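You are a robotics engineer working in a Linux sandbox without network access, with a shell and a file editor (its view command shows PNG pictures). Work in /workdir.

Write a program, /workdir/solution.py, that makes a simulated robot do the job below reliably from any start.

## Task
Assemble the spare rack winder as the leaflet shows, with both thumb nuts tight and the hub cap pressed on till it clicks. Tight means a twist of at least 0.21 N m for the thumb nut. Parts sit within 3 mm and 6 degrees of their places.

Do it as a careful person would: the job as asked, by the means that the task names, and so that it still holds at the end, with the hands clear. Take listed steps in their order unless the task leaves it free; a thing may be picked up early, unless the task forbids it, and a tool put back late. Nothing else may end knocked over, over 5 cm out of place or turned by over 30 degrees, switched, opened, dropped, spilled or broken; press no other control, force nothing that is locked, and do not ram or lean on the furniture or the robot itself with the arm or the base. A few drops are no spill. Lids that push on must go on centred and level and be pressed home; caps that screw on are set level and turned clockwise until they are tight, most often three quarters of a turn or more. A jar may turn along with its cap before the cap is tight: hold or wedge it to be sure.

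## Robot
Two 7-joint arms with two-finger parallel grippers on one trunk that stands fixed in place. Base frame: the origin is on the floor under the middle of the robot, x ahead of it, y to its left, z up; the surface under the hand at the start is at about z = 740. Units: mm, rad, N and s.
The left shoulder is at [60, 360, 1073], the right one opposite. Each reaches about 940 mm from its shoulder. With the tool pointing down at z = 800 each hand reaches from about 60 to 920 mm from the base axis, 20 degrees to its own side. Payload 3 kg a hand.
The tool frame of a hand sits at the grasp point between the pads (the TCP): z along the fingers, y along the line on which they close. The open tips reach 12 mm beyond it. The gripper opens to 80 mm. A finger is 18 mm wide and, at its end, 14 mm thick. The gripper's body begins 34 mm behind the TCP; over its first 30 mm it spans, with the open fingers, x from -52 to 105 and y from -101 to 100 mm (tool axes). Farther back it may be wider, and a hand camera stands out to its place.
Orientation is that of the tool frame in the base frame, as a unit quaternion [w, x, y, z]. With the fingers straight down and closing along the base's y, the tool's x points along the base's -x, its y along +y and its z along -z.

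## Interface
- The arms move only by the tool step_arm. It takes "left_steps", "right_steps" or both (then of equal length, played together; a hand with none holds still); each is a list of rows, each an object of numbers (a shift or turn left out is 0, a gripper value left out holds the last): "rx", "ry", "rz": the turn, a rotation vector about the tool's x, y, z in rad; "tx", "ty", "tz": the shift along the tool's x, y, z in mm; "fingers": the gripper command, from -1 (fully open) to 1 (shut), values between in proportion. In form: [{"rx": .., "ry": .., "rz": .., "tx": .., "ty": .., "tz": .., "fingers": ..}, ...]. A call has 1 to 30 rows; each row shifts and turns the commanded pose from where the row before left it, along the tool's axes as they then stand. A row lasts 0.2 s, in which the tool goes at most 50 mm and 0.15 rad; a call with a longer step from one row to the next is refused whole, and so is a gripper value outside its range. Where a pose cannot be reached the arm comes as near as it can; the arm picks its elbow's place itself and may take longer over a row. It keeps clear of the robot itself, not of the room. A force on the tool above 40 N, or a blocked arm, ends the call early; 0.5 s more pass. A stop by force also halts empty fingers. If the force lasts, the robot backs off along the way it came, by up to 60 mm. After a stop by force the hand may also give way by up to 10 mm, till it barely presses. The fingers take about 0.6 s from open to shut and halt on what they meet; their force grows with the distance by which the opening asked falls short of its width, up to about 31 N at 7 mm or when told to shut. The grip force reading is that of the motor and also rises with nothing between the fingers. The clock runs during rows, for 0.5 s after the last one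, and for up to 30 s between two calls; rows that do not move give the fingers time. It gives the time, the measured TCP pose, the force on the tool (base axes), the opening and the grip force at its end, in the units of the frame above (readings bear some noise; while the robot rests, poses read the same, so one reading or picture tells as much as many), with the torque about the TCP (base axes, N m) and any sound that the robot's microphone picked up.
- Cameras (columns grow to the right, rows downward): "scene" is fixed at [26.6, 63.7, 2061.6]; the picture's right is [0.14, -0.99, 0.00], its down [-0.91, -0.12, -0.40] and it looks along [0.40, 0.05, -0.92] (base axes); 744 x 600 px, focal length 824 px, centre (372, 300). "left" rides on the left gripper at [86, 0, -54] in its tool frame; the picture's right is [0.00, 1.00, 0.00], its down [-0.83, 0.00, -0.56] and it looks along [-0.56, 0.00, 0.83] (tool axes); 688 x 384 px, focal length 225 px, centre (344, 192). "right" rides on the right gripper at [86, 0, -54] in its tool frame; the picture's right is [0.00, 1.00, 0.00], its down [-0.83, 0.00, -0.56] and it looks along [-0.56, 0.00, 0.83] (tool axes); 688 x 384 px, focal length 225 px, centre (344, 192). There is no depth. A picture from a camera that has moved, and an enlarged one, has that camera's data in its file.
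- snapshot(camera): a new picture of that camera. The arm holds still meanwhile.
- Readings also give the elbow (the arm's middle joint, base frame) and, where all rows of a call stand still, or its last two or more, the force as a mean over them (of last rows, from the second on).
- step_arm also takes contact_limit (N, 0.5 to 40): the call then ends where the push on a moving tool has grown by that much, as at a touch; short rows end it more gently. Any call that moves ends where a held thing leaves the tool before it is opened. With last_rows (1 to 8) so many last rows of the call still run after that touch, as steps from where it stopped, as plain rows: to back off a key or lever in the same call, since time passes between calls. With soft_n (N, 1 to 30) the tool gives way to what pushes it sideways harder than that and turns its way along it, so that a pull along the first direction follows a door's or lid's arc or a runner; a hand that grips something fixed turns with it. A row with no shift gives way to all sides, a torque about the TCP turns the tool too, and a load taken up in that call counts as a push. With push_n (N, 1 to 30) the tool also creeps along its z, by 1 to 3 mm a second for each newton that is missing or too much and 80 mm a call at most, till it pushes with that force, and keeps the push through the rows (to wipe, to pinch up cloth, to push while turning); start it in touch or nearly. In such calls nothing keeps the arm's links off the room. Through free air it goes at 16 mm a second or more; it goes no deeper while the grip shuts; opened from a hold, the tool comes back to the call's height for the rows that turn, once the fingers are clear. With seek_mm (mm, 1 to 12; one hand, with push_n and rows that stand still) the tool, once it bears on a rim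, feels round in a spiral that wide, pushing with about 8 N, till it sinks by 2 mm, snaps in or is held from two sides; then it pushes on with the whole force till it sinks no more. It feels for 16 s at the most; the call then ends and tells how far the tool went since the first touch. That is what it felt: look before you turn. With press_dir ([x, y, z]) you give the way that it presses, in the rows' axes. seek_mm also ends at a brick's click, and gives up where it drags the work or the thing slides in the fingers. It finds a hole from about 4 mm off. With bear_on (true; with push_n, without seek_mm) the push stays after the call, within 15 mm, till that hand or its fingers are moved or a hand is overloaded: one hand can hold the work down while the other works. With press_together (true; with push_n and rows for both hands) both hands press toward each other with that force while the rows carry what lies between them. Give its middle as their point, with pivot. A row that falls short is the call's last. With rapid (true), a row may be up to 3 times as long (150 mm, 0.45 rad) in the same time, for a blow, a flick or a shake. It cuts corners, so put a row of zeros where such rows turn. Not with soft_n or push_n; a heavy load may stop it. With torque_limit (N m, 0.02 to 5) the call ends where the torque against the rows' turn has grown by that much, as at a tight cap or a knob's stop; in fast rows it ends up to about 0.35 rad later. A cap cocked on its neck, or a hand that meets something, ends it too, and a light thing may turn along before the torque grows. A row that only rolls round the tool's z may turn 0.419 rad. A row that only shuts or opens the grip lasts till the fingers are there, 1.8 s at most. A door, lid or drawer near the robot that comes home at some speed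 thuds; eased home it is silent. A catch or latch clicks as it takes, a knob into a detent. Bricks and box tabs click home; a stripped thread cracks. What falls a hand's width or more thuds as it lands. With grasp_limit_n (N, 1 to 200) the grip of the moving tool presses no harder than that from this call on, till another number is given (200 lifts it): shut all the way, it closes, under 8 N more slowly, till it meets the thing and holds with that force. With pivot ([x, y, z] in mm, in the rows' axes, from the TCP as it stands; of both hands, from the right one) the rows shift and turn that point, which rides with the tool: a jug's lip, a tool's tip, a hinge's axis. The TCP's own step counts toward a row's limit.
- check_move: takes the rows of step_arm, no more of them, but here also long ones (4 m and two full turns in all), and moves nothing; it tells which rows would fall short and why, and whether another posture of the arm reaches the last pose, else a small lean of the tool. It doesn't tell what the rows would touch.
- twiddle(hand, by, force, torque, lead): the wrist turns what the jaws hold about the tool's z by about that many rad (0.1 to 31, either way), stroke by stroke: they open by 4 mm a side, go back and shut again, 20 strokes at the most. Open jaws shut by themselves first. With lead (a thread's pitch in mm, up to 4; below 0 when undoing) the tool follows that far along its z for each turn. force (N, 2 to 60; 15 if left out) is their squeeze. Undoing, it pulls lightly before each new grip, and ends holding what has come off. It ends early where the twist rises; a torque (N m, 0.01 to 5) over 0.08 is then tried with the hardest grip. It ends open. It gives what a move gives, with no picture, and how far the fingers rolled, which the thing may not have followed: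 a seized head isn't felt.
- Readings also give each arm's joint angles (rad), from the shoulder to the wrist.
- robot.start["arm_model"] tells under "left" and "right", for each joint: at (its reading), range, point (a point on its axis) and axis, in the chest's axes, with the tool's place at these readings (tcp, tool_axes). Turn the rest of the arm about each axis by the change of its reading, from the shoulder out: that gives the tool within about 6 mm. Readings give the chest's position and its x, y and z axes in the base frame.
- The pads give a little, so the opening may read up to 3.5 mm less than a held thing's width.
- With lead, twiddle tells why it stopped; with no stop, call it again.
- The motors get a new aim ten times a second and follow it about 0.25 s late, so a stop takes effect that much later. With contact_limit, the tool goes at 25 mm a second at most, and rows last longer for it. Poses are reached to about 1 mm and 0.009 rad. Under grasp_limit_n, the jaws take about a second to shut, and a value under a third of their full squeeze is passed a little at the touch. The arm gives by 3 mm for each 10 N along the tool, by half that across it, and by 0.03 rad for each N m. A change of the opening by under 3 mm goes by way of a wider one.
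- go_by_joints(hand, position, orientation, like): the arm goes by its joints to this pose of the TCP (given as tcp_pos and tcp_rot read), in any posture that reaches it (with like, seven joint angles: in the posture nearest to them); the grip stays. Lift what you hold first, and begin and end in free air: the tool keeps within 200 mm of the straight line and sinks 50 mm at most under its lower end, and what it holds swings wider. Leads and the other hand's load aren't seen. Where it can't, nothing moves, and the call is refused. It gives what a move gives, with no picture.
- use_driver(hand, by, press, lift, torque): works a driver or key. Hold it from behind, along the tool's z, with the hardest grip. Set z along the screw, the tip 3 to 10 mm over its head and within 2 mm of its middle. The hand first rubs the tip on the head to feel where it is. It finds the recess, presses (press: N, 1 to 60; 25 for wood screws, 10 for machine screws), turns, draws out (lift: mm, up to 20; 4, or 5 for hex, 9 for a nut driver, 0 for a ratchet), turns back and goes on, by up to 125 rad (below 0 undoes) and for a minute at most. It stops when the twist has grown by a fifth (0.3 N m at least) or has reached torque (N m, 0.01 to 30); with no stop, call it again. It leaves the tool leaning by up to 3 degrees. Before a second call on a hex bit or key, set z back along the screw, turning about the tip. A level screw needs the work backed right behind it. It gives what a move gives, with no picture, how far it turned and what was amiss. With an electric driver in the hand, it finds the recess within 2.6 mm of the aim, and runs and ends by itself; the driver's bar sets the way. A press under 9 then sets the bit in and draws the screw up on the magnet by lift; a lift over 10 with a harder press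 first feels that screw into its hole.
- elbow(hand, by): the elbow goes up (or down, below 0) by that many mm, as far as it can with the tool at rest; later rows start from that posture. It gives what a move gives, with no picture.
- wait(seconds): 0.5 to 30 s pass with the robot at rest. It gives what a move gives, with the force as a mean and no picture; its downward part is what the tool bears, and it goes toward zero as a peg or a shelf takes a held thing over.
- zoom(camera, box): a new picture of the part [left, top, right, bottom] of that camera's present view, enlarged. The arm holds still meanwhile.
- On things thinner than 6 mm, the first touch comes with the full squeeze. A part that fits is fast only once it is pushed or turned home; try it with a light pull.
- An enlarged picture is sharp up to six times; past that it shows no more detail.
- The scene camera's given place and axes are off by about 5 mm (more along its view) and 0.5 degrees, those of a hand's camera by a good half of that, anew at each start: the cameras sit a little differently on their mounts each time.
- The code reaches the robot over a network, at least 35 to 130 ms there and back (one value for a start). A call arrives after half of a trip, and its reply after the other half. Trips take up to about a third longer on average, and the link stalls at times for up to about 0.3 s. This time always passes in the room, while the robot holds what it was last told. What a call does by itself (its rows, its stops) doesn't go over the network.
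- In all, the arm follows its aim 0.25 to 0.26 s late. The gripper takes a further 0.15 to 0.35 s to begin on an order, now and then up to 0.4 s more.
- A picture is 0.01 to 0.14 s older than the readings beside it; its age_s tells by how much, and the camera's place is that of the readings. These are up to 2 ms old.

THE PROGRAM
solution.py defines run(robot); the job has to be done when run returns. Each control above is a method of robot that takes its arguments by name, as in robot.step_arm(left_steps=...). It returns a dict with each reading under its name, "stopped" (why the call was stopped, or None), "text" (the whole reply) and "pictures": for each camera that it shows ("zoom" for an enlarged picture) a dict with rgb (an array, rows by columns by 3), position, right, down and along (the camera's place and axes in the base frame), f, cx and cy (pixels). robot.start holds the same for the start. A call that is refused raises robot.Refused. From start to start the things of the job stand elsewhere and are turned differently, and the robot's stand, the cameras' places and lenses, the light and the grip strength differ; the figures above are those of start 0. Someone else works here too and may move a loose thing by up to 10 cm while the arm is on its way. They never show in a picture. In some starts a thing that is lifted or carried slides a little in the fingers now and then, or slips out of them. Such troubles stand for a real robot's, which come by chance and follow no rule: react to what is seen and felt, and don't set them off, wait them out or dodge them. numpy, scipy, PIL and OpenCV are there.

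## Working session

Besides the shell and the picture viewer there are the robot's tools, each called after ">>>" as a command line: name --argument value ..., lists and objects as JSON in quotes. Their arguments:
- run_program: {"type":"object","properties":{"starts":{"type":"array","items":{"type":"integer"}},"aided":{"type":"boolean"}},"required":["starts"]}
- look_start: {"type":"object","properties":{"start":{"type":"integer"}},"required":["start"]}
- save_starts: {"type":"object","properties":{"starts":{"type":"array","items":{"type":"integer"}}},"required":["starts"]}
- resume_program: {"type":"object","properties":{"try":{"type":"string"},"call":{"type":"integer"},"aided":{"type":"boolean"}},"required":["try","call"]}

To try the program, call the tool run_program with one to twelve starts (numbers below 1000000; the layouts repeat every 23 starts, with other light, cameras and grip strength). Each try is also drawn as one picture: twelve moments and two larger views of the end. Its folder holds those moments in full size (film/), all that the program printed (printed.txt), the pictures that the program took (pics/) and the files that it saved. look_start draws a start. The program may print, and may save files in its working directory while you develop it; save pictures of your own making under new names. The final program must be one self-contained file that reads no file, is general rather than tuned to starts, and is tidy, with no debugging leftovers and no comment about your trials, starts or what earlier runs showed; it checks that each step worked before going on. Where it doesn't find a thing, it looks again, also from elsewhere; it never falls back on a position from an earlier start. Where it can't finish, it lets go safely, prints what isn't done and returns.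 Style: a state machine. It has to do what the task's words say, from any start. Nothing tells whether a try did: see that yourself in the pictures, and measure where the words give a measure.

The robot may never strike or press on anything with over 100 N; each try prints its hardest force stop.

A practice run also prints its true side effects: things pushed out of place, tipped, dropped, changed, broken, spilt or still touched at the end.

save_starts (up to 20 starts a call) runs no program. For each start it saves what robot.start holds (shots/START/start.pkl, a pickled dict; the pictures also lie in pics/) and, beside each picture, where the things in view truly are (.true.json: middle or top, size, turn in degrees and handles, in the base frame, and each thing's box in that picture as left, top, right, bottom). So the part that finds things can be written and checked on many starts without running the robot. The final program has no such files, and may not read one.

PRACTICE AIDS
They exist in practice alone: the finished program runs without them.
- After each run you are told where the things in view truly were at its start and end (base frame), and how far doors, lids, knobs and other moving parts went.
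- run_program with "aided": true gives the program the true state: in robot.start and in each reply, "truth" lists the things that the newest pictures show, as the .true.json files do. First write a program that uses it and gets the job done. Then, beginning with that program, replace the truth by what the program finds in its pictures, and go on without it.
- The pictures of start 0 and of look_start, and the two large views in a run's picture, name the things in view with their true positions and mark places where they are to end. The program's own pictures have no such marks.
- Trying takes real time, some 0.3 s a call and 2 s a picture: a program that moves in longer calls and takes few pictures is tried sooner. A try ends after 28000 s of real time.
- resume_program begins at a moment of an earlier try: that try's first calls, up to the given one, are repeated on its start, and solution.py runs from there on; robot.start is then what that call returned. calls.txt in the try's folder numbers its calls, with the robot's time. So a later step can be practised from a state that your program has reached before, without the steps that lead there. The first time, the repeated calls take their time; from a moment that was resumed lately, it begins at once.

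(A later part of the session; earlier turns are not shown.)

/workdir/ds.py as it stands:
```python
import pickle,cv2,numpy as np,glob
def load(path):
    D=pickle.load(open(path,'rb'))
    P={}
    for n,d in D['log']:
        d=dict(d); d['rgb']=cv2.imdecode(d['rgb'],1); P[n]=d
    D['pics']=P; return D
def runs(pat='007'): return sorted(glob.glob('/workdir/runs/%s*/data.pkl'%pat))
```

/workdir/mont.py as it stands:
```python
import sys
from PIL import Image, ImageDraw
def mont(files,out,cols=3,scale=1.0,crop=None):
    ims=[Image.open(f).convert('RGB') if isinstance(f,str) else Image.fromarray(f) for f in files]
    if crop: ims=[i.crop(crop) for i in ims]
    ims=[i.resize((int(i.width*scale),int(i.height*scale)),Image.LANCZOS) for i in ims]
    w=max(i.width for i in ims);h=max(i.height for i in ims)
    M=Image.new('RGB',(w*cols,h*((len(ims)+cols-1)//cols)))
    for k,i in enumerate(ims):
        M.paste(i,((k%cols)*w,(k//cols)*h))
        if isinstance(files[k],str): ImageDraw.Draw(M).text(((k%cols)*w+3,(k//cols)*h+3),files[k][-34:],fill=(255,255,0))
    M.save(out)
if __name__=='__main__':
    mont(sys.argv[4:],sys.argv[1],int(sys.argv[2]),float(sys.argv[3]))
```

```bash
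cd /workdir; cat src/c_view.py; cat dev.py
```

```text
# --------------------------------------------------------------------------
# Pictures and the fitting of shapes to their edges
# --------------------------------------------------------------------------

def sample(image, uv):
    """Interpolated values of an image at pixel coordinates of any array shape."""
    flat = (uv.reshape(-1, 2) - 0.5).astype(np.float32)
    rows = -(-len(flat) // 1024)
    grid = np.resize(flat, (rows * 1024, 2)).reshape(rows, 1024, 2)
    out = cv2.remap(image, grid, None, cv2.INTER_LINEAR, borderMode=cv2.BORDER_REPLICATE)
    return out.reshape(rows * 1024, -1)[:len(flat)].reshape(uv.shape[:-1] + image.shape[2:])


def camera_pose(picture):
    axes = np.array([picture[k] for k in ("right", "down", "along")], float).T
    return pose(picture["position"], Rotation.from_matrix(axes).as_matrix())


class Camera:
    """A hand's camera: its pose in the tool frame, its lens, and the colour it gives the bench."""

    def __init__(self, picture, tool):
        self.mount = inverse(tool) @ camera_pose(picture)
        self.f, self.middle = picture["f"], np.array([picture["cx"], picture["cy"]], float)
        self.wood = np.zeros(2)


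class View:
    """One picture. `blockers` are (shape, pose) pairs that may hide what is looked for."""

    def __init__(self, picture, camera, tool, blockers=()):
        self.rgb, self.camera, self.tool = np.asarray(picture["rgb"]), camera, tool
        self.f, self.middle = picture["f"], np.array([picture["cx"], picture["cy"]], float)
        self.size = np.array(self.rgb.shape[1::-1])
        self.blockers, self.cache = list(blockers), {}

    @property
    def pose(self):
        return self.tool @ self.camera.mount

    @property
    def eye(self):
        return self.pose[:3, 3]

    def project(self, points):
        local = apply(inverse(self.pose), points)
        return self.middle + self.f * local[..., :2] / np.maximum(local[..., 2:], 1e-3)

    def ray(self, uv):
        return unit(self.pose[:3, :3] @ np.append((np.asarray(uv) - self.middle) / self.f, 1))

    def scale(self, point):
        """Pixels to the millimetre at a point."""
        return self.f / max(apply(inverse(self.pose), point)[2], 1.0)

    def shows(self, points, margin=2):
        uv = self.project(points)
        seen = ((uv > margin) & (uv < self.size - margin)).all(-1)
        for shape, where in self.blockers:
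            back = inverse(where)
            seen[seen] = ~shape.hides(apply(back, points[seen]), apply(back, self.eye))
        return seen

    def colours(self, blur=0.7):
        """Log brightness and two log colour ratios, which shadows leave nearly alone."""
        key = ("colours", blur)
        if key not in self.cache:
            r, g, b = cv2.split(np.log(cv2.GaussianBlur(self.rgb.astype(np.float32), (0, 0), blur) + 10))
            self.cache[key] = cv2.merge([(r + g + b) / 3, r - g, g - b])
        return self.cache[key]

    def grain(self, blur):
        """The local edge direction as (cos, sin) of its doubled angle, short where edges are faint."""
        key = ("grain", blur)
        if key not in self.cache:
            image = self.colours(0.7 if blur < 2 else 1.2) * np.float32([1, 2, 2])
            gx, gy = (cv2.Sobel(image, cv2.CV_32F, *d, scale=1 / 8) for d in ((1, 0), (0, 1)))
            xx, xy, yy = ((a * b).sum(2) for a, b in ((gx, gx), (gx, gy), (gy, gy)))
            level = xx + yy + 4 * np.median(xx + yy) + 2e-4
            field = cv2.merge([(xx - yy) / level, 2 * xy / level]).astype(np.float32)
            self.cache[key] = cv2.GaussianBlur(field, (0, 0), blur)
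        return self.cache[key]


def trace(shape, where, view):
    """The shape's visible edge points in a view: places, pixels, unit normals and weights."""
    index, _ = shape.visible(apply(inverse(where), view.eye))
    points = apply(where, shape.points[index])
    seen = view.shows(points)
    index, points = index[seen], points[seen]
    uv = view.project(points)
    step = view.project(points + 0.1 * shape.tangents[index] @ where[:3, :3].T) - uv
    length = np.linalg.norm(step, axis=1) / (0.1 * view.scale(apply(where, shape.centre)))
    return points, uv, unit(step[:, ::-1] * (1, -1)), shape.weights[index] * np.minimum(length, 1)


def find_edges(view, uv, normals, reach):
    """For each pixel, how far along its normal the likeliest edge lies, and how clear it is (0..1)."""
    stride = max(0.7, reach / 10)
    offsets = np.arange(-int(reach / stride) - 2, int(reach / stride) + 3) * stride
    image = view.colours(0.7 if stride < 1.2 else 1.2)
    line = uv[:, None] + offsets[:, None] * normals[:, None]
    side = 1.5 * normals[:, None, ::-1] * (1, -1)
    profile = sum(sample(image, line + k * side) for k in (-1, 0, 1)) * (np.float32([1, 2, 2]) / 3)
    slope = np.linalg.norm(profile[:, 2:] - profile[:, :-2], axis=2)
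    left, mid, right = slope[:, :-2], slope[:, 1:-1], slope[:, 2:]
    clear = mid / (mid + 0.12)
    merit = np.where((mid >= left) & (mid >= right), clear, 0) * np.exp(-(offsets[2:-2] / reach) ** 2)
    pick = np.arange(len(uv)), merit.argmax(1)
    fine = 0.5 * (right[pick] - left[pick]) / np.maximum(2 * mid[pick] - left[pick] - right[pick], 1e-6)
    return offsets[2:-2][pick[1]] + stride * np.clip(fine, -1, 1), np.where(merit[pick] > 0, clear[pick], 0)


def edge_equations(shape, where, view, reach):
    """Linear equations (mm) for the edges' misfit: points, their push directions, misfits, weights."""
    points, uv, normals, weights = trace(shape, where, view)
    if len(points) < 5:
        return np.zeros((0, 3)), np.zeros((0, 3)), np.zeros(0), np.zeros(0)
    scale = view.scale(apply(where, shape.centre))
    window = max(reach * scale, 2.0)
    offset, clear = find_edges(view, uv, normals, window)
    local = apply(inverse(view.pose), points)
    push = np.column_stack([normals, -(normals * local[:, :2]).sum(1) / local[:, 2]]) @ view.pose[:3, :3].T
    size = np.linalg.norm(push, axis=1)
    weights = weights * clear ** 2 / (1 + (offset / (0.35 * window)) ** 2)
    return points, push / size[:, None], offset * local[:, 2] / view.f / size, weights


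def moved(where, step, pivot):
    """The pose after a small step (shift, rotation vector) about a pivot."""
    return pose(step[:3]) @ about(pivot, pose(rotation=from_rotvec(step[3:]))) @ where


def fit(shape, where, views, reaches=(3, 3, 2, 1.2, 0.7, 0.4, 0.4), freedom=None, pivot=None):
    """Draws a pose onto the edges in the views; `freedom` (6 x n) spans the steps allowed."""
    freedom = np.eye(6) if freedom is None else freedom
    own_pivot = shape.centre if pivot is None else apply(inverse(where), pivot)
    damping = np.diag([1, 1, 1] + [shape.radius ** 2] * 3) * 0.3
    for reach in reaches:
        pivot = apply(where, own_pivot)
        points, push, misfit, weights = (np.concatenate(c) for c in zip(
            *[edge_equations(shape, where, view, reach) for view in views]))
        rows = np.hstack([push, np.cross(points - pivot, push)]) @ freedom
        normal = rows.T @ (rows * weights[:, None]) + freedom.T @ damping @ freedom
        where = moved(where, freedom @ np.linalg.solve(normal, rows.T @ (weights * misfit)), pivot)
    return where


def agreement(shape, where, views, blur=0.8):
    """How well the shape's edges lie on edges of the same direction: about 0 by chance, 1 at best."""
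    total = weight = 0.0
    for view in views:
        _, uv, n, weights = trace(shape, where, view)
        if len(uv):
            doubled = np.column_stack([n[:, 0] ** 2 - n[:, 1] ** 2, 2 * n[:, 0] * n[:, 1]])
            total += weights @ (sample(view.grain(blur), uv) * doubled).sum(1)
            weight += weights.sum()
    return total / (weight + 5)
import glob,pickle,sys,time
for f in sorted(glob.glob('/workdir/src/[a-y]_*.py')): exec(compile(open(f).read(),f,'exec'))
from mont import mont
from PIL import Image
import ds
np.set_printoptions(precision=2,suppress=True,linewidth=200)
def draw(view,items,up=1,color=(0,255,0)):
    im=cv2.resize(np.clip(255*(view.rgb/255.)**0.75,0,255).astype(np.uint8),None,fx=up,fy=up,interpolation=cv2.INTER_CUBIC)
    for shape,where in items:
        _,uv,n,w=trace(shape,where,view)
        for p in uv*up-0.5: cv2.circle(im,(int(round(p[0]*16)),int(round(p[1]*16))),12,color,-1,cv2.LINE_AA,4)
    return im
def pk(name,cams,run='006_start0'):
    d=pickle.load(open(f'/workdir/runs/{run}/my_{name}.pkl','rb'))
    return d
def geofit(build,params,free,poses,views,reaches,cams=(),posefree=None,verbose=True):
    """views: list of (pose index, View). Joint fit of shape params, poses and camera errors."""
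    params=dict(params); poses=list(poses)
    for reach in reaches:
        sh=build(**params); d=[]
        for k in free:
            s2=build(**{**params,k:params[k]+0.003})
            d.append((s2.points-sh.points)/0.003 if s2.points.shape==sh.points.shape else np.zeros_like(sh.points))
        n=len(free)+6*len(poses)+6*len(cams); H=np.eye(n)*0.05; g=np.zeros(n); res=[]
        for i,v in views:
            W=poses[i]; pts,push,mis,w=edge_equations(sh,W,v,reach)
            idx,_=sh.visible(apply(inverse(W),v.eye)); idx=idx[v.shows(apply(W,sh.points[idx]))]
            J=np.zeros((len(pts),n))
            for k in range(len(free)): J[:,k]=((d[k][idx]@W[:3,:3].T)*push).sum(1)
            o=len(free)+6*i; J[:,o:o+6]=np.hstack([push,np.cross(pts-W[:3,3],push)/30])*(1 if posefree is None else np.array(posefree))
            if v.camera in cams:
                o=len(free)+6*len(poses)+6*cams.index(v.camera); R=v.pose[:3,:3]
                J[:,o:o+6]=-np.hstack([push@R,np.cross(pts-v.eye,push)@R/200])
            H+=J.T@(J*w[:,None]); g+=J.T@(w*mis); res.append(np.sqrt((w*mis**2).sum()/w.sum()))
        x=np.linalg.solve(H,g)
        for k,name in enumerate(free): params[name]+=x[k]
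        for i in range(len(poses)):
            o=len(free)+6*i; poses[i]=moved(poses[i],x[o:o+6]/[1,1,1,30,30,30],poses[i][:3,3])
        for i,c in enumerate(cams):
            o=len(free)+6*len(poses)+6*i; c.mount=c.mount@pose(x[o:o+3],from_rotvec(x[o+3:o+6]/200))
    if verbose:
        print({k:round(float(v),2) for k,v in params.items()},'rms',np.array(res))
        for W in poses: print(' pose',W[:3,3],np.degrees(to_rotvec(W)))
        for c in cams: print(' cam',c.mount[:3,3],np.degrees(to_rotvec(inverse(MOUNT)@c.mount)))
    return params,poses

MOUNT=pose((86,0,-54),Rotation.from_matrix(np.array([[0,1,0],[-.8262,0,-.5634],[-.5634,0,.8262]]).T).as_matrix())
def tcp(st,h):
    q=list(st[h+'_tcp_rot']); return pose(st[h+'_tcp_pos'],Rotation.from_quat(q[1:]+q[:1]).as_matrix())
def newcam(m=None):
    c=Camera.__new__(Camera); c.mount=MOUNT.copy() if m is None else m; c.f=224.9; c.middle=np.array([344.,192]); c.wood=np.zeros(2); return c
def handof(d): return min(('left','right'),key=lambda h:np.linalg.norm((tcp(d['state'],h)@MOUNT)[:3,3]-d['position']))
def mkview(d,cams):
    h=handof(d); T=tcp(d['state'],h); v=View(d,cams[h],T); v.hand=h; v.opening=d['state'][h+'_opening']
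    if 'fingers' in globals(): v.blockers=fingers(T,v.opening)
    return v
def ortho(v,W,half,res,z=0,grid=5):
    xs=np.arange(-half[0],half[0],res)+res/2; ys=np.arange(half[1],-half[1],-res)-res/2
    X,Y=np.meshgrid(xs,ys); P=apply(W,np.stack([X,Y,0*X+z],-1))
    im=sample(v.rgb,v.project(P)); im=np.clip(255*(im/255.)**0.65,0,255).astype(np.uint8).copy()
    for g in np.arange(-200,201,grid):
        c=(255,255,0) if g==0 else (0,255,255)
        x=int((g+half[0])/res); y=int((half[1]-g)/res)
        if 0<=x<im.shape[1]: im[::4,x]=c
        if 0<=y<im.shape[0]: im[y,::4]=c
    return im
```

```bash
cd /workdir; cat x_rig.py x_lib.py; cat t3.py
```

```text
import pickle,time
np.set_printoptions(precision=2,suppress=True,linewidth=200)
def finger_value(opening): return float(np.clip(1-opening/40,-1,1))
class Rig:
    def __init__(self,robot):
        self.robot,self.now=robot,robot.start; self.log=[]; self.n=0
    def call(self,control,**arguments):
        reply=getattr(self.robot,control)(**arguments)
        if 'left_tcp_pos' in reply: self.now=reply
        return reply
class Arm:
    def __init__(self,rig,name,mount):
        self.rig,self.name=rig,name
        self.camera=Camera.__new__(Camera); self.camera.mount=np.array(mount); self.camera.f=224.9; self.camera.middle=np.array([344.,192])
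    def read(self,k): return np.array(self.rig.now[self.name+'_'+k],float)
    @property
    def tool(self):
        w,x,y,z=self.read('tcp_rot'); return pose(self.read('tcp_pos'),Rotation.from_quat([x,y,z,w]).as_matrix())
    def rows(self,targets,step=45,swing=0.14):
        rows=[];here=self.tool
        for target in targets:
            d=target[:3,3]-here[:3,3]; rv=to_rotvec(inverse(here)@target)
            n=int(max(1,np.ceil(np.linalg.norm(d)/step),np.ceil(np.linalg.norm(rv)/swing)))
            for k in range(n):
                t=(here[:3,:3]@from_rotvec(rv*k/n)).T@d/n
                rows.append(dict(zip(('tx','ty','tz','rx','ry','rz'),map(float,[*t,*(rv/n)]))))
            here=target
        return rows
    def play(self,rows,**o):
        for i in range(0,len(rows),30):
            r=self.rig.call('step_arm',**{self.name+'_steps':rows[i:i+30]},**o)
            if r['stopped']: break
        return r
    def say(self,label,r=None):
        r=r or self.rig.now
        print(label,self.name,'t',r['clock'],'p',self.tool[:3,3],'F',self.read('force'),'T',self.read('wrist_torque'),'op',self.read('opening'),self.read('grip_force'),r['stopped'] or '',{k:v for k,v in r.items() if 'sound' in k or 'heard' in k})
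    def go(self,*targets,step=45,swing=0.14,opening=None,hold=2,**o):
        rows=self.rows(targets,step,swing)+[{'tx':0.0}]*hold
        if opening is not None: rows[0]['fingers']=finger_value(opening)
        return self.play(rows,**o)
    def settle(self,target):
        for i in range(4):
            T=self.tool; e=target[:3,3]-T[:3,3]; a=np.degrees(np.linalg.norm(to_rotvec(inverse(T)@target)))
            d=np.where(np.abs(e)>0.62,np.round(e),0)
            if not d.any() and a<0.6: break
            self.go(pose(T[:3,3]+d,(T if a<0.6 else target)[:3,:3]),hold=1)
        print('  settle',i,target[:3,3]-self.tool[:3,3],np.degrees(to_rotvec(target@inverse(self.tool))))
    def by(self,v,**o): return self.go(pose(v)@self.tool,**o)
    def grip(self,opening,**o):
        return self.play([{'fingers':finger_value(opening)}],**o)
    def look(self,points,name):
        c=self.camera; loc=apply(inverse(self.tool@c.mount),points); uv=c.middle+c.f*loc[:,:2]/loc[:,2:]
        lo=np.clip(uv.min(0)-8,0,None); hi=np.minimum(uv.max(0)+8,(688,384))
        p=self.rig.call('zoom',camera=self.name,box=[int(lo[0]),int(lo[1]),int(hi[0]),int(hi[1])])['pictures']['zoom']
        v=View(p,c,self.tool,fingers(self.tool,float(self.read('opening'))))
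        d=dict(p); d['state']={k:v for k,v in self.rig.now.items() if k not in('pictures','text','arm_model')}
        pickle.dump(d,open('my_%s.pkl'%name,'wb')); cv2.imwrite('my_%s.png'%name,p['rgb'][...,::-1])
        return v
    def view(self,points,yaw,angle,z,name,pitch=0):
        P=(points.min(0)+points.max(0))/2; T=hand_down((0,0,z),yaw,pitch); eye=(T@self.camera.mount)[:3,3]
        want=P+apply(turn(EZ,yaw),[-(eye[2]-P[2])*np.tan(np.radians(angle)),0,eye[2]-P[2]])
        self.go(pose(want-eye)@T); return self.look(points,name)
def show(W): return '%s tilt %s yaw %.1f'%(W[:3,3],np.degrees(W[:2,2]),heading(W[:3,0]))
def spin_fit(sh,W,V,period):
    W=fit(sh,W,V,freedom=np.eye(6)[:,:3])
    if period: W=max((W@turn(EZ,a) for a in np.linspace(0,period,8,endpoint=False)),key=lambda w:agreement(sh,w,V))
    return fit(sh,W,V,(1,1,.6,.4,.4))

def brief(r): return [l for l in r['text'].split('\n') if not l.startswith(('left_','right_','clock','chest','left joints','right joints'))]
PL=shift(617.76,70.17,740)@turn(EZ,-90)
FLAT=np.eye(6)[:,[0,1,5]]
def post(n): return apply(PL,(POSTS[n][0],POSTS[n][1],POSTS[n][3]))
def plate(a,move=True):
    global PL
    n='pl%d'%a.rig.n; a.rig.n+=1
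    v=a.view(apply(PL,PLATE.corners),0,30,900,n) if move else a.look(apply(PL,PLATE.corners),n)
    PL=fit(PLATE,PL,[v],freedom=FLAT); print('  plate',show(PL),agreement(PLATE,PL,[v]))
def pick(a,name,sh,W,at,op,yaw=0,pitch=0):
    print('=====',name)
    c=apply(W,sh.corners)
    a.go(pose((*a.tool[:2,3],max(900,a.tool[2,3])),a.tool[:3,:3]),opening=op)
    V=[a.view(c,0,5,880,name+'_a'),a.view(c,0,45,870,name+'_b')]
    W=spin_fit(sh,W,V,0); print('found',show(W),agreement(sh,W,V))
    T=hand_down(apply(W,at),yaw,pitch)
    a.go(shift(0,0,60)@T); a.go(shift(0,0,25)@T,step=20); a.settle(shift(0,0,25)@T)
    r=a.by((0,0,-25),step=10,contact_limit=6,hold=1); a.say('down',r)
    held=inverse(a.tool)@W
    r=a.grip(0); a.say('grip',r)
    a.by((0,0,30),step=15,hold=1); a.go(pose((*T[:2,3],920),T[:3,:3])); a.say('lift')
    return inhand(a,sh,held,name+'_c')
def inhand(a,sh,held,name):
    v=a.look(apply(a.tool@held,sh.corners),name); W1=spin_fit(sh,a.tool@held,[v],0); h1=inverse(a.tool)@W1
    print('in hand',show(inverse(held)@h1),agreement(sh,W1,[v])); return h1
def over(a,held,goal,yaw=None,gap=3):
    T=goal@inverse(held)
    if yaw is not None:
        T=about(goal[:3,3],turn(EZ,yaw-heading(-T[:3,0])))@T
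    if np.linalg.norm((T-a.tool)[:2,3])>10: a.go(pose((*T[:2,3],920),T[:3,:3]),step=35)
    a.go(shift(0,0,gap+5)@T,step=20); a.settle(shift(0,0,gap)@T)
def rel(a,held,tip): return (a.tool@held)[:3,3]-[*tip[:2],740]
def free(a,op):
    r=a.grip(op); a.say('release',r); print(brief(r))
    a.go(pose((*a.tool[:2,3],920),a.tool[:3,:3]),step=20)
exec(open('g4.py').read().split("if __name__")[0])
SENSE=-1
def bundle(items,cams,reaches,verbose=True):
    # items: [shape, pose, views, freedom]
    for reach in reaches:
        n=6*len(items)+6*len(cams); H=np.eye(n)*0.05; g=np.zeros(n); res=[]
        for i,(sh,W,V) in enumerate(items):
            for v in V:
                pts,push,mis,w=edge_equations(sh,W,v,reach)
                J=np.zeros((len(pts),n)); o=6*i; J[:,o:o+6]=np.hstack([push,np.cross(pts-W[:3,3],push)/30])
                o=6*len(items)+6*cams.index(v.camera); R=v.pose[:3,:3]
                J[:,o:o+6]=-np.hstack([push@R,np.cross(pts-v.eye,push)@R/200])
                H+=J.T@(J*w[:,None]); g+=J.T@(w*mis); res.append(np.sqrt((w*mis**2).sum()/w.sum()))
        x=np.linalg.solve(H,g)
        for i,it in enumerate(items): it[1]=moved(it[1],x[6*i:6*i+6]/[1,1,1,30,30,30],it[1][:3,3])
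        for i,c in enumerate(cams):
            o=6*len(items)+6*i; c.mount=c.mount@pose(x[o:o+3],from_rotvec(x[o+3:o+6]/200))
    for c in cams: print(' cam',c.mount[:3,3],np.degrees(to_rotvec(c.mount@inverse(MOUNT))))
    print(np.array(res))
for h in ('left','right'):
    items=[[PLATE,shift(618,70,740)@turn(EZ,-90),[mkview(pk(f'plate_{h}{i}',0),C) for i in range(6)]]]
    for name,sh,W in (('ratchet_wheel3',ratchet(),shift(484.3,224.6,740)@turn(EZ,2.4)),('small_gear4',small(),shift(667.2,339,749)@turn(EZ,6.7)),('spacer_sleeve6',sleeve(),shift(500,-20,740)),('spacer_sleeve7',sleeve(),shift(489,-82,740)),('wire_drum1',drum(),shift(462,91,740)),('wire_drum0',drum(),shift(583,420,749)),('hub_cap12',cap(),shift(707,-63,749))):
        V=[mkview(pk(f'{name}_{i}',0),C) for i in range(3)]
        if V[0].hand==h: items.append([sh,W,V])
    c=C[h];print(' cam',c.mount[:3,3],np.degrees(to_rotvec(c.mount@inverse(MOUNT))))
    bundle(items,[C[h]],(3,3,3,2,2,2,1.5,1.5,1,1,1,.7,.7,.5,.5))
    for sh,W,V in items:
        print(W[:3,3],np.degrees(to_rotvec(W)))
        for v in V:
            W1=fit(sh,W,[v],(1,1,.7,.5,.5),freedom=np.eye(6)[:,:2]); print('    ',(W1-W)[:2,3],end='')
        print()
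pickle.dump({h:C[h].mount for h in C},open('cams0b.pkl','wb'))
```

View /workdir/start0/pics/000_scene.png

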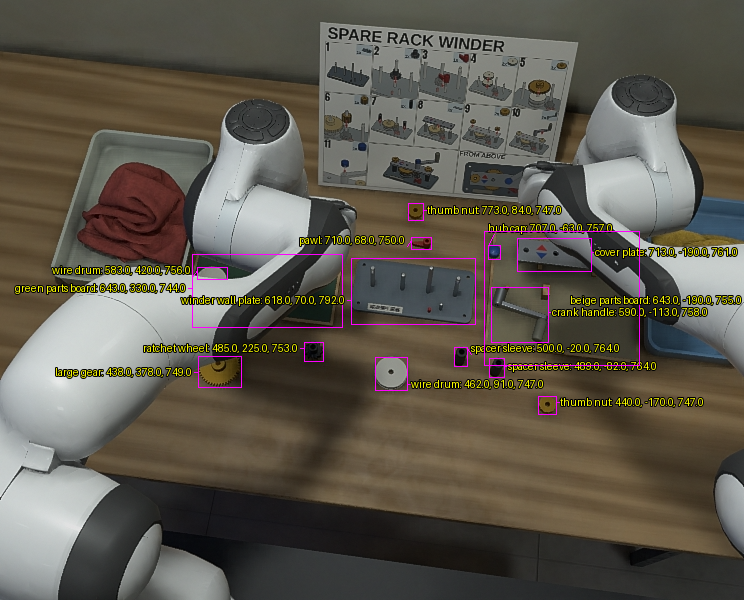

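```bash
cd /workdir; ls runs; ls runs/007_start25 runs/007_start25/pics | head -50; ls shots | head -40; cat e4.py; cat x6.py x7.py x8.py; cat mont.py
```

```text
001_start0
004_start0
005_start0
006_start0
007_start24
007_start25
007_start26
007_start27
007_start28
007_start29
007_start30
007_start34
007_start35
007_start42
007_start44
007_start45
008_start0
009_start0
009_start24
010_start0
011_start0
012_start0
013_start0
014_start0
015_start0
016_start0
runs/007_start25:
calls.txt
data.pkl
film
film.png
pics
printed.txt
solution.py

runs/007_start25/pics:
000_left.json
000_left.png
000_right.json
000_right.png
000_scene.json
000_scene.png
002_left.json
002_left.png
003_right.json
003_right.png
006_left.json
006_left.png
007_right.json
007_right.png
009_left.json
009_left.png
010_right.json
010_right.png
012_left.json
012_left.png
013_right.json
013_right.png
017_zoom.json
017_zoom.png
020_zoom.json
020_zoom.png
022_zoom.json
022_zoom.png
025_zoom.json
025_zoom.png
027_zoom.json
027_zoom.png
030_zoom.json
030_zoom.png
032_zoom.json
032_zoom.png
035_zoom.json
035_zoom.png
037_zoom.json
037_zoom.png
0
1
10
11
12
13
14
15
16
17
18
19
2
20
21
22
23
27
29
3
4
46
5
50
52
6
7
8
9
def run(robot):
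    b=Bot(robot)
    T=robot.start['truth']
    cv=[t for t in T if t['name']=='cover plate'][0]['centre']
    PX,PY=cv[0]-95,cv[1]+260
    def both(L,Rr):
        rl=b.rows(*b.pose('left'),np.array(L[0],float),L[1]); rr=b.rows(*b.pose('right'),np.array(Rr[0],float),Rr[1])
        n=max(len(rl),len(rr))+1
        rl+=[{'tx':0.}]*(n-len(rl)); rr+=[{'tx':0.}]*(n-len(rr))
        b.call('step_arm',left_steps=rl,right_steps=rr)
    def keep(name,p,ex=None):
        d=dict(p); d['rgb']=cv2.imencode('.png',p['rgb'])[1]; d['state']={k:v for k,v in b.last.items() if k not in('pictures','text','arm_model','truth')}; d['extra']=ex
        b.log.append((name,d))
    b.keep=keep
    k=0
    for x,z,pit,yl,yr in ((PX-90,940,25,330,-110),(PX-90,940,25,110,-330),(PX+50,930,0,110,-330),(PX+50,930,0,330,-110)):
        both(([x,PY+yl,z],down(0,pit)),([x,PY+yr,z],down(0,pit)))
        b.snap('left','sv%d_left'%k); b.snap('right','sv%d_right'%k); k+=1
    park={'left':[450,450,1000],'right':[450,-450,1000]}
    def go(h,p,R): b.move(h,p,R,verbose=False,hold=2)
    def view(h,P,yaw,ang,z,rad,name,pitch=0):
        R=down(yaw,pitch); P=np.array(P,float)
        cz=z+(R@[86,0,-54])[2]
        C=P+Rz(np.radians(yaw))@[-(cz-P[2])*np.tan(np.radians(ang)),0,cz-P[2]]
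        go(h,C-R@[86,0,-54],R); b.zoom(h,P,rad,name)
    rng=np.random.default_rng(int(robot.start['left_tcp_pos'][0]*10))
    parts=[(k,t) for k,t in enumerate(T) if 'size' in t and not any(w in t['name'] for w in('board','wall','tub'))]
    sel=[(k,t) for k,t in parts if t['tilt'] or 'crank' in t['name']]
    rest=[x for x in parts if x not in sel]
    sel+=[rest[i] for i in rng.permutation(len(rest))[:max(2,6-len(sel))]]
    hp=['left','right'][rng.integers(2)]
    for h,o in (('left','right'),('right','left')):
        go(o,park[o],down())
        if h==hp:
            for i,(yaw,ang,pitch) in enumerate([(-65,35,0),(0,15,15),(65,35,0)]):
                view(h,[PX,PY,780],yaw,ang,890,95,'plate_%s%d'%(h,i),pitch)
        for k,t in sel:
            n=t['name'].replace(' ','_')
            if (t['centre'][1]>0)!=(h=='left'): continue
            rad=max(t['size'])*0.6+12
            if 'cover' in n: rad=70
            far=np.hypot(t['centre'][0]-60,abs(t['centre'][1])-360)>770
            for j,(yaw,ang) in enumerate([(-30,50 if far else 20),(30,50 if far else 45)]):
                view(h,t['centre'],yaw,ang,865,rad,'%s%d_%d_%s'%(n,k,j,h))
    pickle.dump(dict(truth=T,plate=(PX,PY),log=b.log),open('data.pkl','wb'))
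def track(a,name,z):
    global PL
    W=PL@shift(0,0,55.3); N=PL@shift(72,0,z)
    v=a.look(apply(PL,np.array([(x,y,zz) for x in(20,100) for y in(-40,40) for zz in(55,80)])),name)
    v.blockers.append((NUT,N)); W=fit(COVER,W,[v],(4,4,3,2,1,.6,.4),freedom=FLAT); ag=agreement(COVER,W,[v]); v.blockers.pop()
    old=post('right stud'); PL=W@shift(0,0,-55.3); N=PL@shift(72,0,z)
    N=fit(NUT,N,[v],(2,2,1,.6),freedom=np.eye(6)[:,[2]]); N1=fit(NUT,N,[v],(2,1,.6,.4),freedom=np.eye(6)[:,:2])
    print('    stud moved',post('right stud')-old,'yaw %.1f'%heading(PL[:3,0]),'%.2f'%ag,'nut',(inverse(PL)@N1)[:3,3],'%.2f'%agreement(NUT,N1,[v]))
    return N[2,3]-740
def run(robot):
    rig=Rig(robot); L=Arm(rig,'left',MOUNTS['left']); a=R=Arm(rig,'right',MOUNTS['right'])
    # friction of the plate
    plate(a); T=hand_down((618-50-14,70-90,740+15),0); a.go(shift(0,0,150)@T,opening=0); a.go(T,step=20)
    for k in range(8):
        a.by((1.5,0,0),hold=4); print('push',a.tool[:3,3],a.read('mean force'))
    a.by((-5,0,0)); a.by((0,0,150))
    global PL
    PL=PL@about(np.array([-40,0,0]),turn(EZ,2)); plate(a); plate(a,False)
    held=pick(a,'nut1',NUT,shift(440,-170,740),(0,0,15.5),48)
    tip=post('right stud'); over(a,held,pose(tip),120)
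    a.settle(pose((*tip[:2],a.tool[2,3]),a.tool[:3,:3])); print('start',rel(a,held,tip),a.read('joint angles'))
    r=a.by((0,0,-13),step=2,contact_limit=8,hold=1); a.say('insert',r); print('   bottom at',rel(a,held,tip))
    a.play([{'tz':1.0},{'tx':0.0},{'tx':0.0}]); a.say('press')
    z=71
    for k in range(18):
        w,n=[(0.2,15),(0.3,10),(0.415,7)][k%3]
        r=a.play([{'fingers':1.0}]+[{'rz':w,'tz':w*0.2}]*n,torque_limit=0.12); print(k,w,'t',r['clock'],rel(a,held,post('right stud')),a.read('force'),a.read('wrist_torque'),a.read('opening'),a.read('joint angles'),brief(r))
        if r['stopped']: break
        r=a.play([{'fingers':finger_value(44)}]+[{'rz':-w*n/8}]*8)
        z=track(a,'t%d'%k,z-w*n*0.2); tip=post('right stud')
        a.settle(pose((*tip[:2],740+z+15.5),a.tool[:3,:3]))
    for k in range(10):
        r=a.play([{'rz':0.04}]+[{'tx':0.0}]*2); print('   fine',a.read('wrist_torque'),a.read('force'),heading(-a.tool[:3,0]),brief(r))
        if abs(a.read('wrist_torque')[2])>0.4: break
    r=a.grip(44); track(a,'end',z)
    free(a,50); plate(a)
def track(a,name,z):
    global PL
    W=PL@shift(0,0,55.3); N=PL@shift(72,0,z)
    v=a.look(apply(PL,np.array([(x,y,zz) for x in(20,100) for y in(-40,40) for zz in(55,80)])),name)
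    v.blockers.append((NUT,N)); W=fit(COVER,W,[v],(4,4,3,2,1,.6,.4),freedom=FLAT); ag=agreement(COVER,W,[v]); v.blockers.pop()
    old=post('right stud'); PL=W@shift(0,0,-55.3); N=PL@shift(72,0,z)
    N=fit(NUT,N,[v],(2,2,1,.6),freedom=np.eye(6)[:,[2]]); N1=fit(NUT,N,[v],(2,1,.6,.4),freedom=np.eye(6)[:,:2])
    print('    stud moved',post('right stud')-old,'yaw %.1f'%heading(PL[:3,0]),'%.2f'%ag,'nut',(inverse(PL)@N1)[:3,3],'%.2f'%agreement(NUT,N1,[v]))
    return N[2,3]-740

def probe(robot):
    rig=Rig(robot); a=L=Arm(rig,'left',MOUNTS['left']); R=Arm(rig,'right',MOUNTS['right'])
    R.go(hand_down((450,-450,1000))); tip=post('shaft'); a.grip(20)
    for yaw,pts in ((0,[(20,0),(26,0),(33,0),(45,0),(70,0),(84,0),(95,0),(108,0),(95,20),(95,-20),(-20,0),(-26,0),(-33,0),(-45,0),(-58,0),(-42,20),(-42,-20),(-42,-45),(-42,45)]),(-90,[(0,70),(0,95),(0,106),(17,70),(23,70),(29,70),(-23,70),(0,33),(0,39),(0,45)])):
        for x,y in pts:
            T=hand_down((0,0,tip[2]),yaw); T=pose(tip-apply(T,(x,y,0)))@T
            if np.linalg.norm(to_rotvec(inverse(a.tool)@T))>0.2: a.go(shift(0,0,50)@a.tool,shift(0,0,50)@T)
            top=-22 if not(x==0 and y<50) else 0
            a.go(pose((*a.tool[:2,3],T[2,3]+top),T[:3,:3]),shift(0,0,top)@T,hold=1)
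            r=a.by((0,0,-64-top),step=5,contact_limit=3,hold=0)
            print(yaw,(x,y),apply(inverse(a.tool),tip),bool(r['stopped']))
    a.by((0,0,100)); plate(a)
def screw(a,stud,W,name):
    held=pick(a,name,NUT,W,(0,0,17.5),48)
    tip=post(stud); over(a,held,pose(tip),90+62)
    print('start',rel(a,held,tip),a.read('joint angles'))
    r=a.by((0,0,-13),step=2,contact_limit=8,hold=1); a.say('insert',r); print('   bottom at',rel(a,held,tip))
    a.play([{'tz':1.0},{'tx':0.0},{'tx':0.0}]); a.say('press')
    z=71; w,n=0.36,6
    for k in range(24):
        r=a.play([{'fingers':1.0}]+[{'rz':w,'tz':w*0.2}]*n,torque_limit=0.12); print(k,w,'t',r['clock'],rel(a,held,post(stud)),a.read('force'),a.read('wrist_torque'),a.read('opening'),heading(-a.tool[:3,0]),r['stopped'])
        if r['stopped']: break
        r=a.play([{'fingers':finger_value(40)}]+[{'rz':-w}]*n); z-=w*n*0.2
        if k%2==0:
            z=track(a,'t%d'%k,z); tip=post(stud)
            e=np.array([*tip[:2],740+z+17.5])-a.tool[:3,3]
            if np.abs(e).max()>1: a.by(np.round(e),hold=1)
    for k in range(10):
        r=a.play([{'rz':0.04}]+[{'tx':0.0}]*2); print('   fine',a.read('wrist_torque'),a.read('force'),heading(-a.tool[:3,0]),brief(r))
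        if abs(a.read('wrist_torque')[2])>0.4: break
    r=a.grip(36); track(a,'end',z)
    free(a,36); plate(a)
def run(robot):
    if robot.start['clock']<10: return probe(robot)
    rig=Rig(robot); L=Arm(rig,'left',MOUNTS['left']); a=R=Arm(rig,'right',MOUNTS['right'])
    plate(a); screw(a,'right stud',shift(440,-170,740),'nut1')
def run(robot):
    rig=Rig(robot); L=Arm(rig,'left',MOUNTS['left']); a=R=Arm(rig,'right',MOUNTS['right'])
    plate(a)
    a.go(hand_down((600,-50,920),0))
    W=pose((632.32,-80.58,759.14),from_rotvec(np.radians([63.73,-76.11,-78.76])))
    c=apply(W,CRANK.corners); V=[a.view(c,0,5,880,'crank_a'),a.view(c,0,45,870,'crank_b')]; W=fit(CRANK,W,V); print(W,agreement(CRANK,W,V))
    u=W[:3,2]; yaw=heading(-u)-180+0; yaw=wrap(heading(u)); print('u',u,yaw)
    # the camera side is opposite to u
    yaw=wrap(heading(u)); 
    if yaw<-120: yaw+=360
    T=hand_down(apply(W,(80,0,53))+(0,0,6),yaw,40)
    a.go(hand_down((*T[:2,3],900),yaw/2,0),hand_down((*T[:2,3],880),yaw,40),opening=44); a.go(shift(0,0,25)@T,step=20); a.settle(shift(0,0,25)@T); print(a.read('joint angles'))
    r=a.by((0,0,-25),step=10,contact_limit=6,hold=1); a.say('down',r)
    held=inverse(a.tool)@W
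    r=a.grip(0); a.say('grip',r); a.by((0,0,30),step=15,hold=1); a.by((0,0,130),step=30)
    held=inhand(a,CRANK,held,'crank_c')
    tip=post('shaft'); a.go(hand_down((600,-50,960),yaw,0),hand_down((600,-50,960),50,0))
    T=pose(tip+(0,0,40))@turn(EZ,140)@inverse(held); a.go(T); print(a.read('joint angles'),show(a.tool@held))
    held=inhand(a,CRANK,held,'crank_d')
    T=pose(tip+(0,0,8))@turn(EZ,140)@inverse(held); a.go(T,step=20)
    held=inhand(a,CRANK,held,'crank_e')
    T=pose(tip+(0,0,3))@turn(EZ,140)@inverse(held); a.settle(T); print('start',rel(a,held,tip),show(a.tool@held))
    for dz in (-8,-10,-10,-10,-8):
        r=a.by((0,0,dz),step=3,contact_limit=5,hold=1); a.say('insert',r); print('   ',show(inverse(PL)@a.tool@held))
    inhand(a,CRANK,held,'crank_f')
    r=a.grip(40); a.go(a.tool@shift(0,0,-40),step=15); a.by((0,0,60)); a.go(hand_down((560,-50,940),0,0)); plate(a)
    W=PL@shift(25,0,63.3)@turn(EZ,230); v=a.view(apply(W,CRANK.corners),0,35,920,'crank_g'); W=fit(CRANK,W,[v]); print('crank',show(inverse(PL)@W),agreement(CRANK,W,[v]))
    T=hand_down(apply(W,(0,0,31)),heading(W[:3,0])); a.go(hand_down((*T[:2,3],920),70),shift(0,0,60)@T,opening=34); a.go(shift(0,0,20)@T); a.settle(shift(0,0,20)@T); r=a.by((0,0,-20),step=5,contact_limit=6); a.say('hub',r)
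    a.grip(0); a.say('grip'); d=np.radians(heading(W[:3,0])+50); r=a.play([{'rz':d/14}]*14+[{'tx':0.0}],torque_limit=0.3); a.say('turned',r); free(a,32)
    W=PL@shift(25,0,63.3)@turn(EZ,40); v=a.view(apply(W,CRANK.corners),0,35,920,'crank_h'); W=fit(CRANK,W,[v]); print('crank',show(inverse(PL)@W),agreement(CRANK,W,[v])); plate(a)
    held=pick(a,'cap',CAP,shift(707,-63,749),(0,0,15),42)
    over(a,held,pose(tip),0); held=inhand(a,CAP,held,'cap_d'); tip=post('shaft'); over(a,held,pose(tip),0); print('start',rel(a,held,tip))
    for k in range(24):
        r=a.by((0,0,-2 if k<5 else -1),step=2,hold=2); print('   ',rel(a,held,tip),a.read('force'),brief(r))
        if r['stopped'] or a.read('force')[2]>30: break
    print({k:v for k,v in r.items() if k not in('text',) and not k.startswith(('left','right'))})
    inhand(a,CAP,held,'cap_e')
    free(a,40); plate(a)
import sys
from PIL import Image, ImageDraw
def mont(files,out,cols=3,scale=1.0,crop=None):
    ims=[Image.open(f).convert('RGB') if isinstance(f,str) else Image.fromarray(f) for f in files]
    if crop: ims=[i.crop(crop) for i in ims]
    ims=[i.resize((int(i.width*scale),int(i.height*scale)),Image.LANCZOS) for i in ims]
    w=max(i.width for i in ims);h=max(i.height for i in ims)
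    M=Image.new('RGB',(w*cols,h*((len(ims)+cols-1)//cols)))
    for k,i in enumerate(ims):
        M.paste(i,((k%cols)*w,(k//cols)*h))
        if isinstance(files[k],str): ImageDraw.Draw(M).text(((k%cols)*w+3,(k//cols)*h+3),files[k][-34:],fill=(255,255,0))
    M.save(out)
if __name__=='__main__':
    mont(sys.argv[4:],sys.argv[1],int(sys.argv[2]),float(sys.argv[3]))
```

```bash
cd /workdir; cat ds.py; cd runs/007_start25/pics; python3 /workdir/mont.py /workdir/v/m.png 2 1.0 002_left.png 003_right.png 006_left.png 007_right.png 009_left.png 010_right.png 012_left.png 013_right.png
```

```text
import pickle,cv2,numpy as np,glob
def load(path):
    D=pickle.load(open(path,'rb'))
    P={}
    for n,d in D['log']:
        d=dict(d); d['rgb']=cv2.imdecode(d['rgb'],1); P[n]=d
    D['pics']=P; return D
def runs(pat='007'): return sorted(glob.glob('/workdir/runs/%s*/data.pkl'%pat))
```

View /workdir/v/m.png

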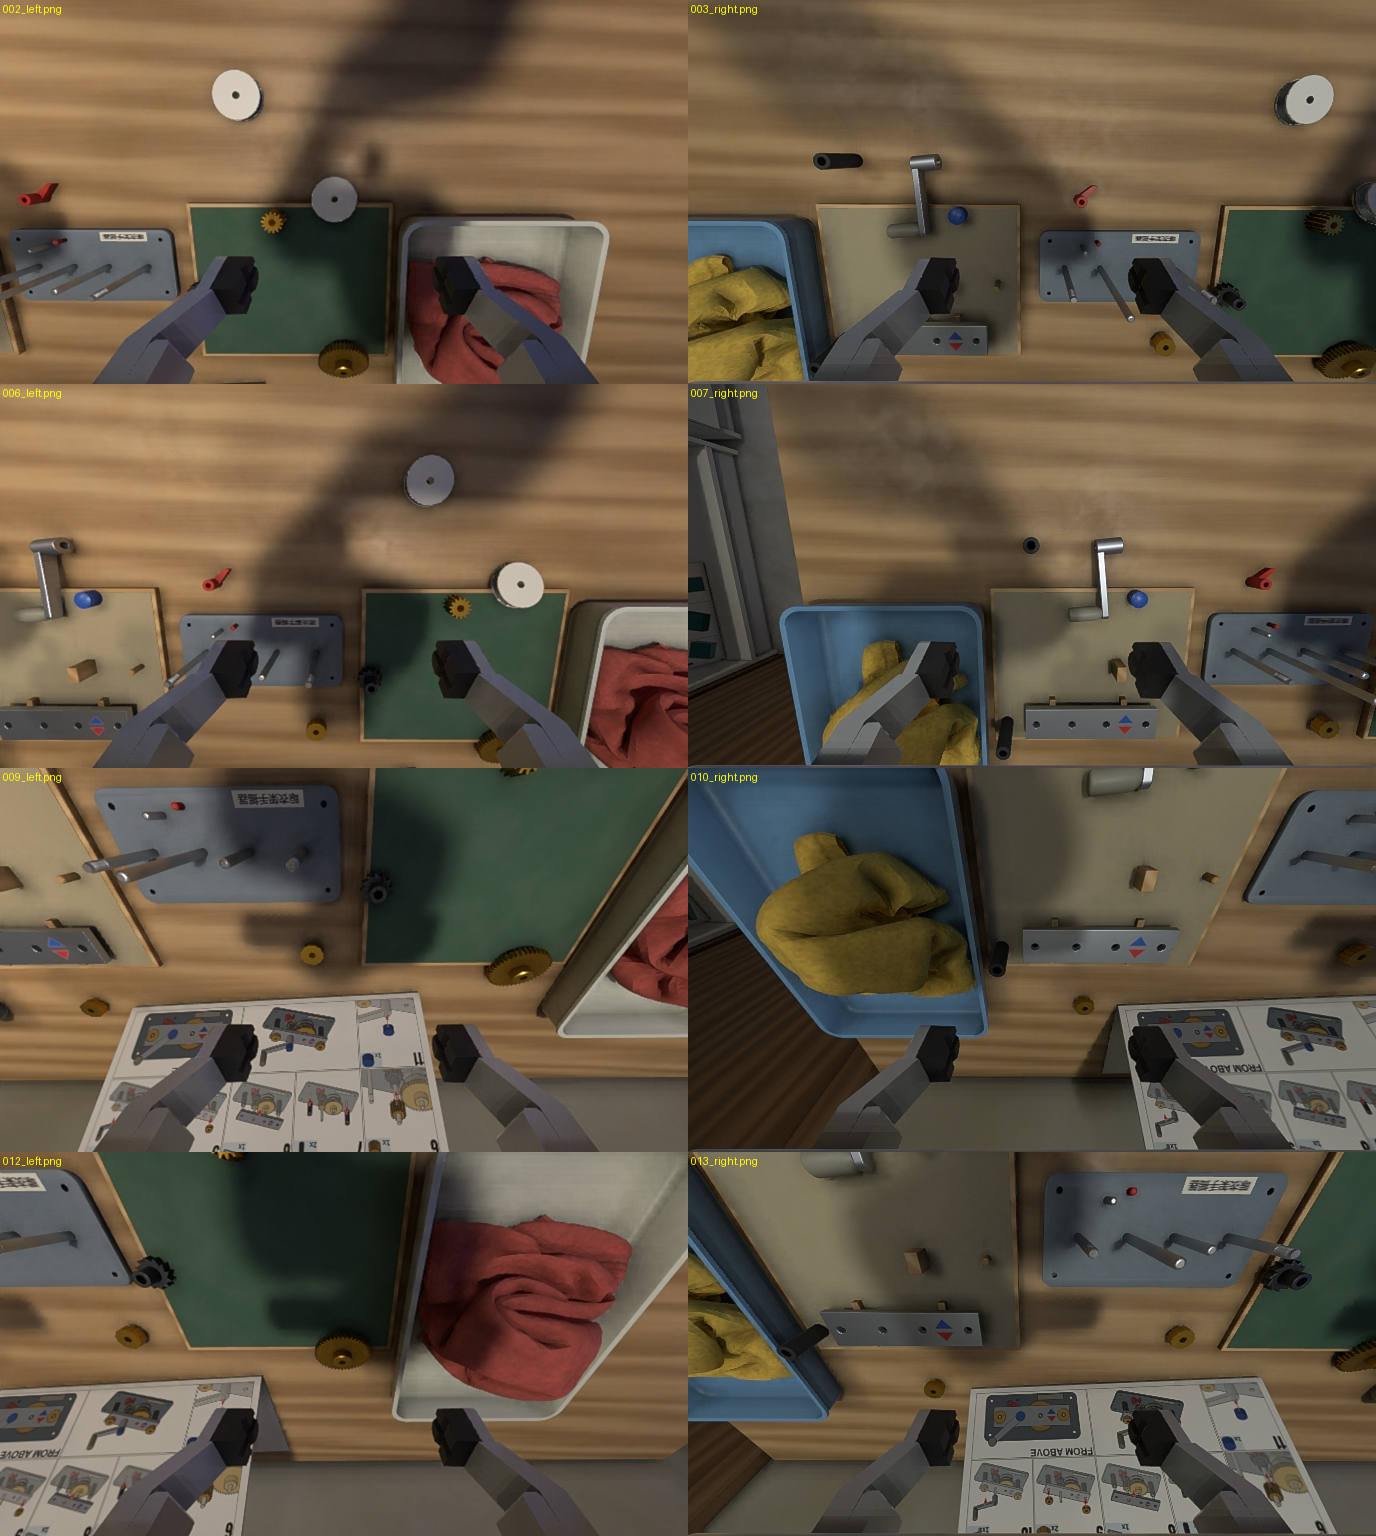

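```bash
cd /workdir; export OMP_NUM_THREADS=1; cat > c1.py <<'EOF'
from dev import *
D=ds.load('runs/007_start25/data.pkl')
for t in D['truth']: print(t)
print(D['plate'],list(D['pics']))
p=D['pics']['sv0_left']; print(p.keys(), p['state'].keys())
EOF
python3 c1.py; cat shots/2/pics/000_scene.true.json | head -c 1500
```

```text
{'name': 'wire drum', 'centre': [527.0, 287.0, 754.0], 'size': [54.0, 54.0, 14.0], 'yaw': -46.0, 'tilt': 17, 'foot_top_z': [736.0, 773.0]}
{'name': 'wire drum', 'centre': [406.0, 176.0, 747.0], 'size': [54.0, 54.0, 14.0], 'yaw': -83.0, 'tilt': 0, 'foot_top_z': [740.0, 754.0]}
{'name': 'large gear', 'centre': [756.0, 298.0, 758.0], 'size': [65.0, 65.0, 19.0], 'yaw': 134.0, 'tilt': 16, 'foot_top_z': [736.0, 780.0]}
{'name': 'ratchet wheel', 'centre': [652.0, 111.0, 762.0], 'size': [30.0, 30.0, 26.0], 'yaw': -20.0, 'tilt': 0, 'foot_top_z': [749.0, 775.0]}
{'name': 'small gear', 'centre': [552.0, 214.0, 759.0], 'size': [23.0, 23.0, 20.0], 'yaw': 153.0, 'tilt': 0, 'foot_top_z': [749.0, 769.0]}
{'name': 'pawl', 'centre': [520.0, -77.0, 750.0], 'size': [35.0, 14.0, 20.0], 'yaw': -46.0, 'tilt': 0, 'foot_top_z': [740.0, 760.0]}
{'name': 'spacer sleeve', 'centre': [723.0, -402.0, 773.0], 'size': [18.0, 18.0, 47.0], 'yaw': 116.0, 'tilt': 0, 'foot_top_z': [749.0, 796.0]}
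{'name': 'spacer sleeve', 'centre': [479.0, -368.0, 764.0], 'size': [18.0, 18.0, 47.0], 'yaw': 11.0, 'tilt': 0, 'foot_top_z': [740.0, 787.0]}
{'name': 'cover plate', 'centre': [713.0, -290.0, 761.0], 'size': [172.0, 44.0, 8.0], 'yaw': -90.0, 'tilt': 0, 'foot_top_z': [757.0, 765.0]}
{'name': 'crank handle', 'centre': [522.0, -291.0, 754.0], 'size': [99.0, 20.0, 70.0], 'yaw': 5.0, 'tilt': 92, 'foot_top_z': [737.0, 772.0]}
{'name': 'thumb nut', 'centre': [731.0, 40.0, 747.0], 'size': [28.0, 28.0, 15.0], 'yaw': 145.0, 'tilt': 0, 'foot_top_z': [740.0, 755.0]}
{'name': 'thumb nut', 'centre': [823.0, -288.0, 747.0], 'size': [28.0, 28.0, 15.0], 'yaw': 163.0, 'tilt': 0, 'foot_top_z': [740.0, 755.0]}
{'name': 'hub cap', 'centre': [545.0, -237.0, 757.0], 'size': [21.0, 21.0, 16.0], 'yaw': -11.0, 'tilt': 0, 'foot_top_z': [749.0, 765.0]}
{'name': 'green parts board', 'centre': [643.0, 230.0, 744.0], 'size': [260.0, 220.0, 9.0], 'yaw': -90.0, 'tilt': 0, 'foot_top_z': [740.0, 749.0]}
{'name': 'winder wall plate', 'centre': [618.0, -30.0, 792.0], 'size': [210.0, 100.0, 104.0], 'yaw': -90.0, 'tilt': 0, 'foot_top_z': [740.0, 844.0]}
{'name': 'beige parts board', 'centre': [643.0, -290.0, 755.0], 'size': [260.0, 220.0, 31.0], 'yaw': -90.0, 'tilt': 0, 'foot_top_z': [740.0, 771.0]}
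(618.0, -30.0) ['sv0_left', 'sv0_right', 'sv1_left', 'sv1_right', 'sv2_left', 'sv2_right', 'sv3_left', 'sv3_right', 'plate_left0', 'plate_left1', 'plate_left2', 'wire_drum0_0_left', 'wire_drum0_1_left', 'large_gear2_0_left', 'large_gear2_1_left', 'wire_drum1_0_left', 'wire_drum1_1_left', 'crank_handle9_0_right', 'crank_handle9_1_right', 'spacer_sleeve7_0_right', 'spacer_sleeve7_1_right', 'hub_cap12_0_right', 'hub_cap12_1_right']
dict_keys(['position', 'right', 'down', 'along', 'f', 'cx', 'cy', 'age_s', 'rgb', 'state', 'extra']) dict_keys(['stopped', 'clock', 'left_tcp_pos', 'left_tcp_rot', 'left_force', 'left_wrist_torque', 'left_opening', 'left_grip_force', 'left_joint angles', 'left_elbow', 'right_tcp_pos', 'right_tcp_rot', 'right_force', 'right_wrist_torque', 'right_opening', 'right_grip_force', 'right_joint angles', 'right_elbow', "left joints allow a turn about the tool's z of", "right joints allow a turn about the tool's z of", 'chest position', 'chest axes'])
{"time_s": 0.0, "things": [{"name": "wire drum", "centre": [527.0, 287.0, 754.0], "size": [54.0, 54.0, 14.0], "yaw": -46.0, "tilt": 17, "foot_top_z": [736.0, 773.0], "box": [228, 494, 281, 549]}, {"name": "wire drum", "centre": [406.0, 176.0, 747.0], "size": [54.0, 54.0, 14.0], "yaw": -83.0, "tilt": 0, "foot_top_z": [740.0, 754.0], "box": [380, 470, 429, 518]}, {"name": "large gear", "centre": [756.0, 298.0, 758.0], "size": [65.0, 65.0, 19.0], "yaw": 134.0, "tilt": 16, "foot_top_z": [736.0, 780.0], "box": [58, 424, 120, 472]}, {"name": "ratchet wheel", "centre": [652.0, 111.0, 762.0], "size": [30.0, 30.0, 26.0], "yaw": -20.0, "tilt": 0, "foot_top_z": [749.0, 775.0], "box": [244, 361, 269, 389]}, {"name": "small gear", "centre": [552.0, 214.0, 759.0], "size": [23.0, 23.0, 20.0], "yaw": 153.0, "tilt": 0, "foot_top_z":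 [749.0, 769.0], "box": [262, 446, 286, 475]}, {"name": "pawl", "centre": [520.0, -77.0, 750.0], "size": [35.0, 14.0, 20.0], "yaw": -46.0, "tilt": 0, "foot_top_z": [740.0, 760.0], "box": [406, 315, 418, 341]}, {"name": "spacer sleeve", "centre": [723.0, -402.0, 773.0], "size": [18.0, 18.0, 47.0], "yaw": 116.0, "tilt": 0, "foot_top_z": [749.0, 796.0], "box": [386, 167, 397, 194]}, {"name": "spacer sleeve", "centre": [479.0, -368.0, 764.0], "size": [18.0, 18.0, 47.0], "yaw": 11.0, "tilt": 0, "foot_top_z": [740.0, 787.0], "box": [506, 214, 520, 244]}, {"name": "cover plate", "centre": [713.0, -290.0, 761.0], "size": [172.0, 44.0, 8.0], "yaw": -90.0, "tilt": 0, "foot_t
```

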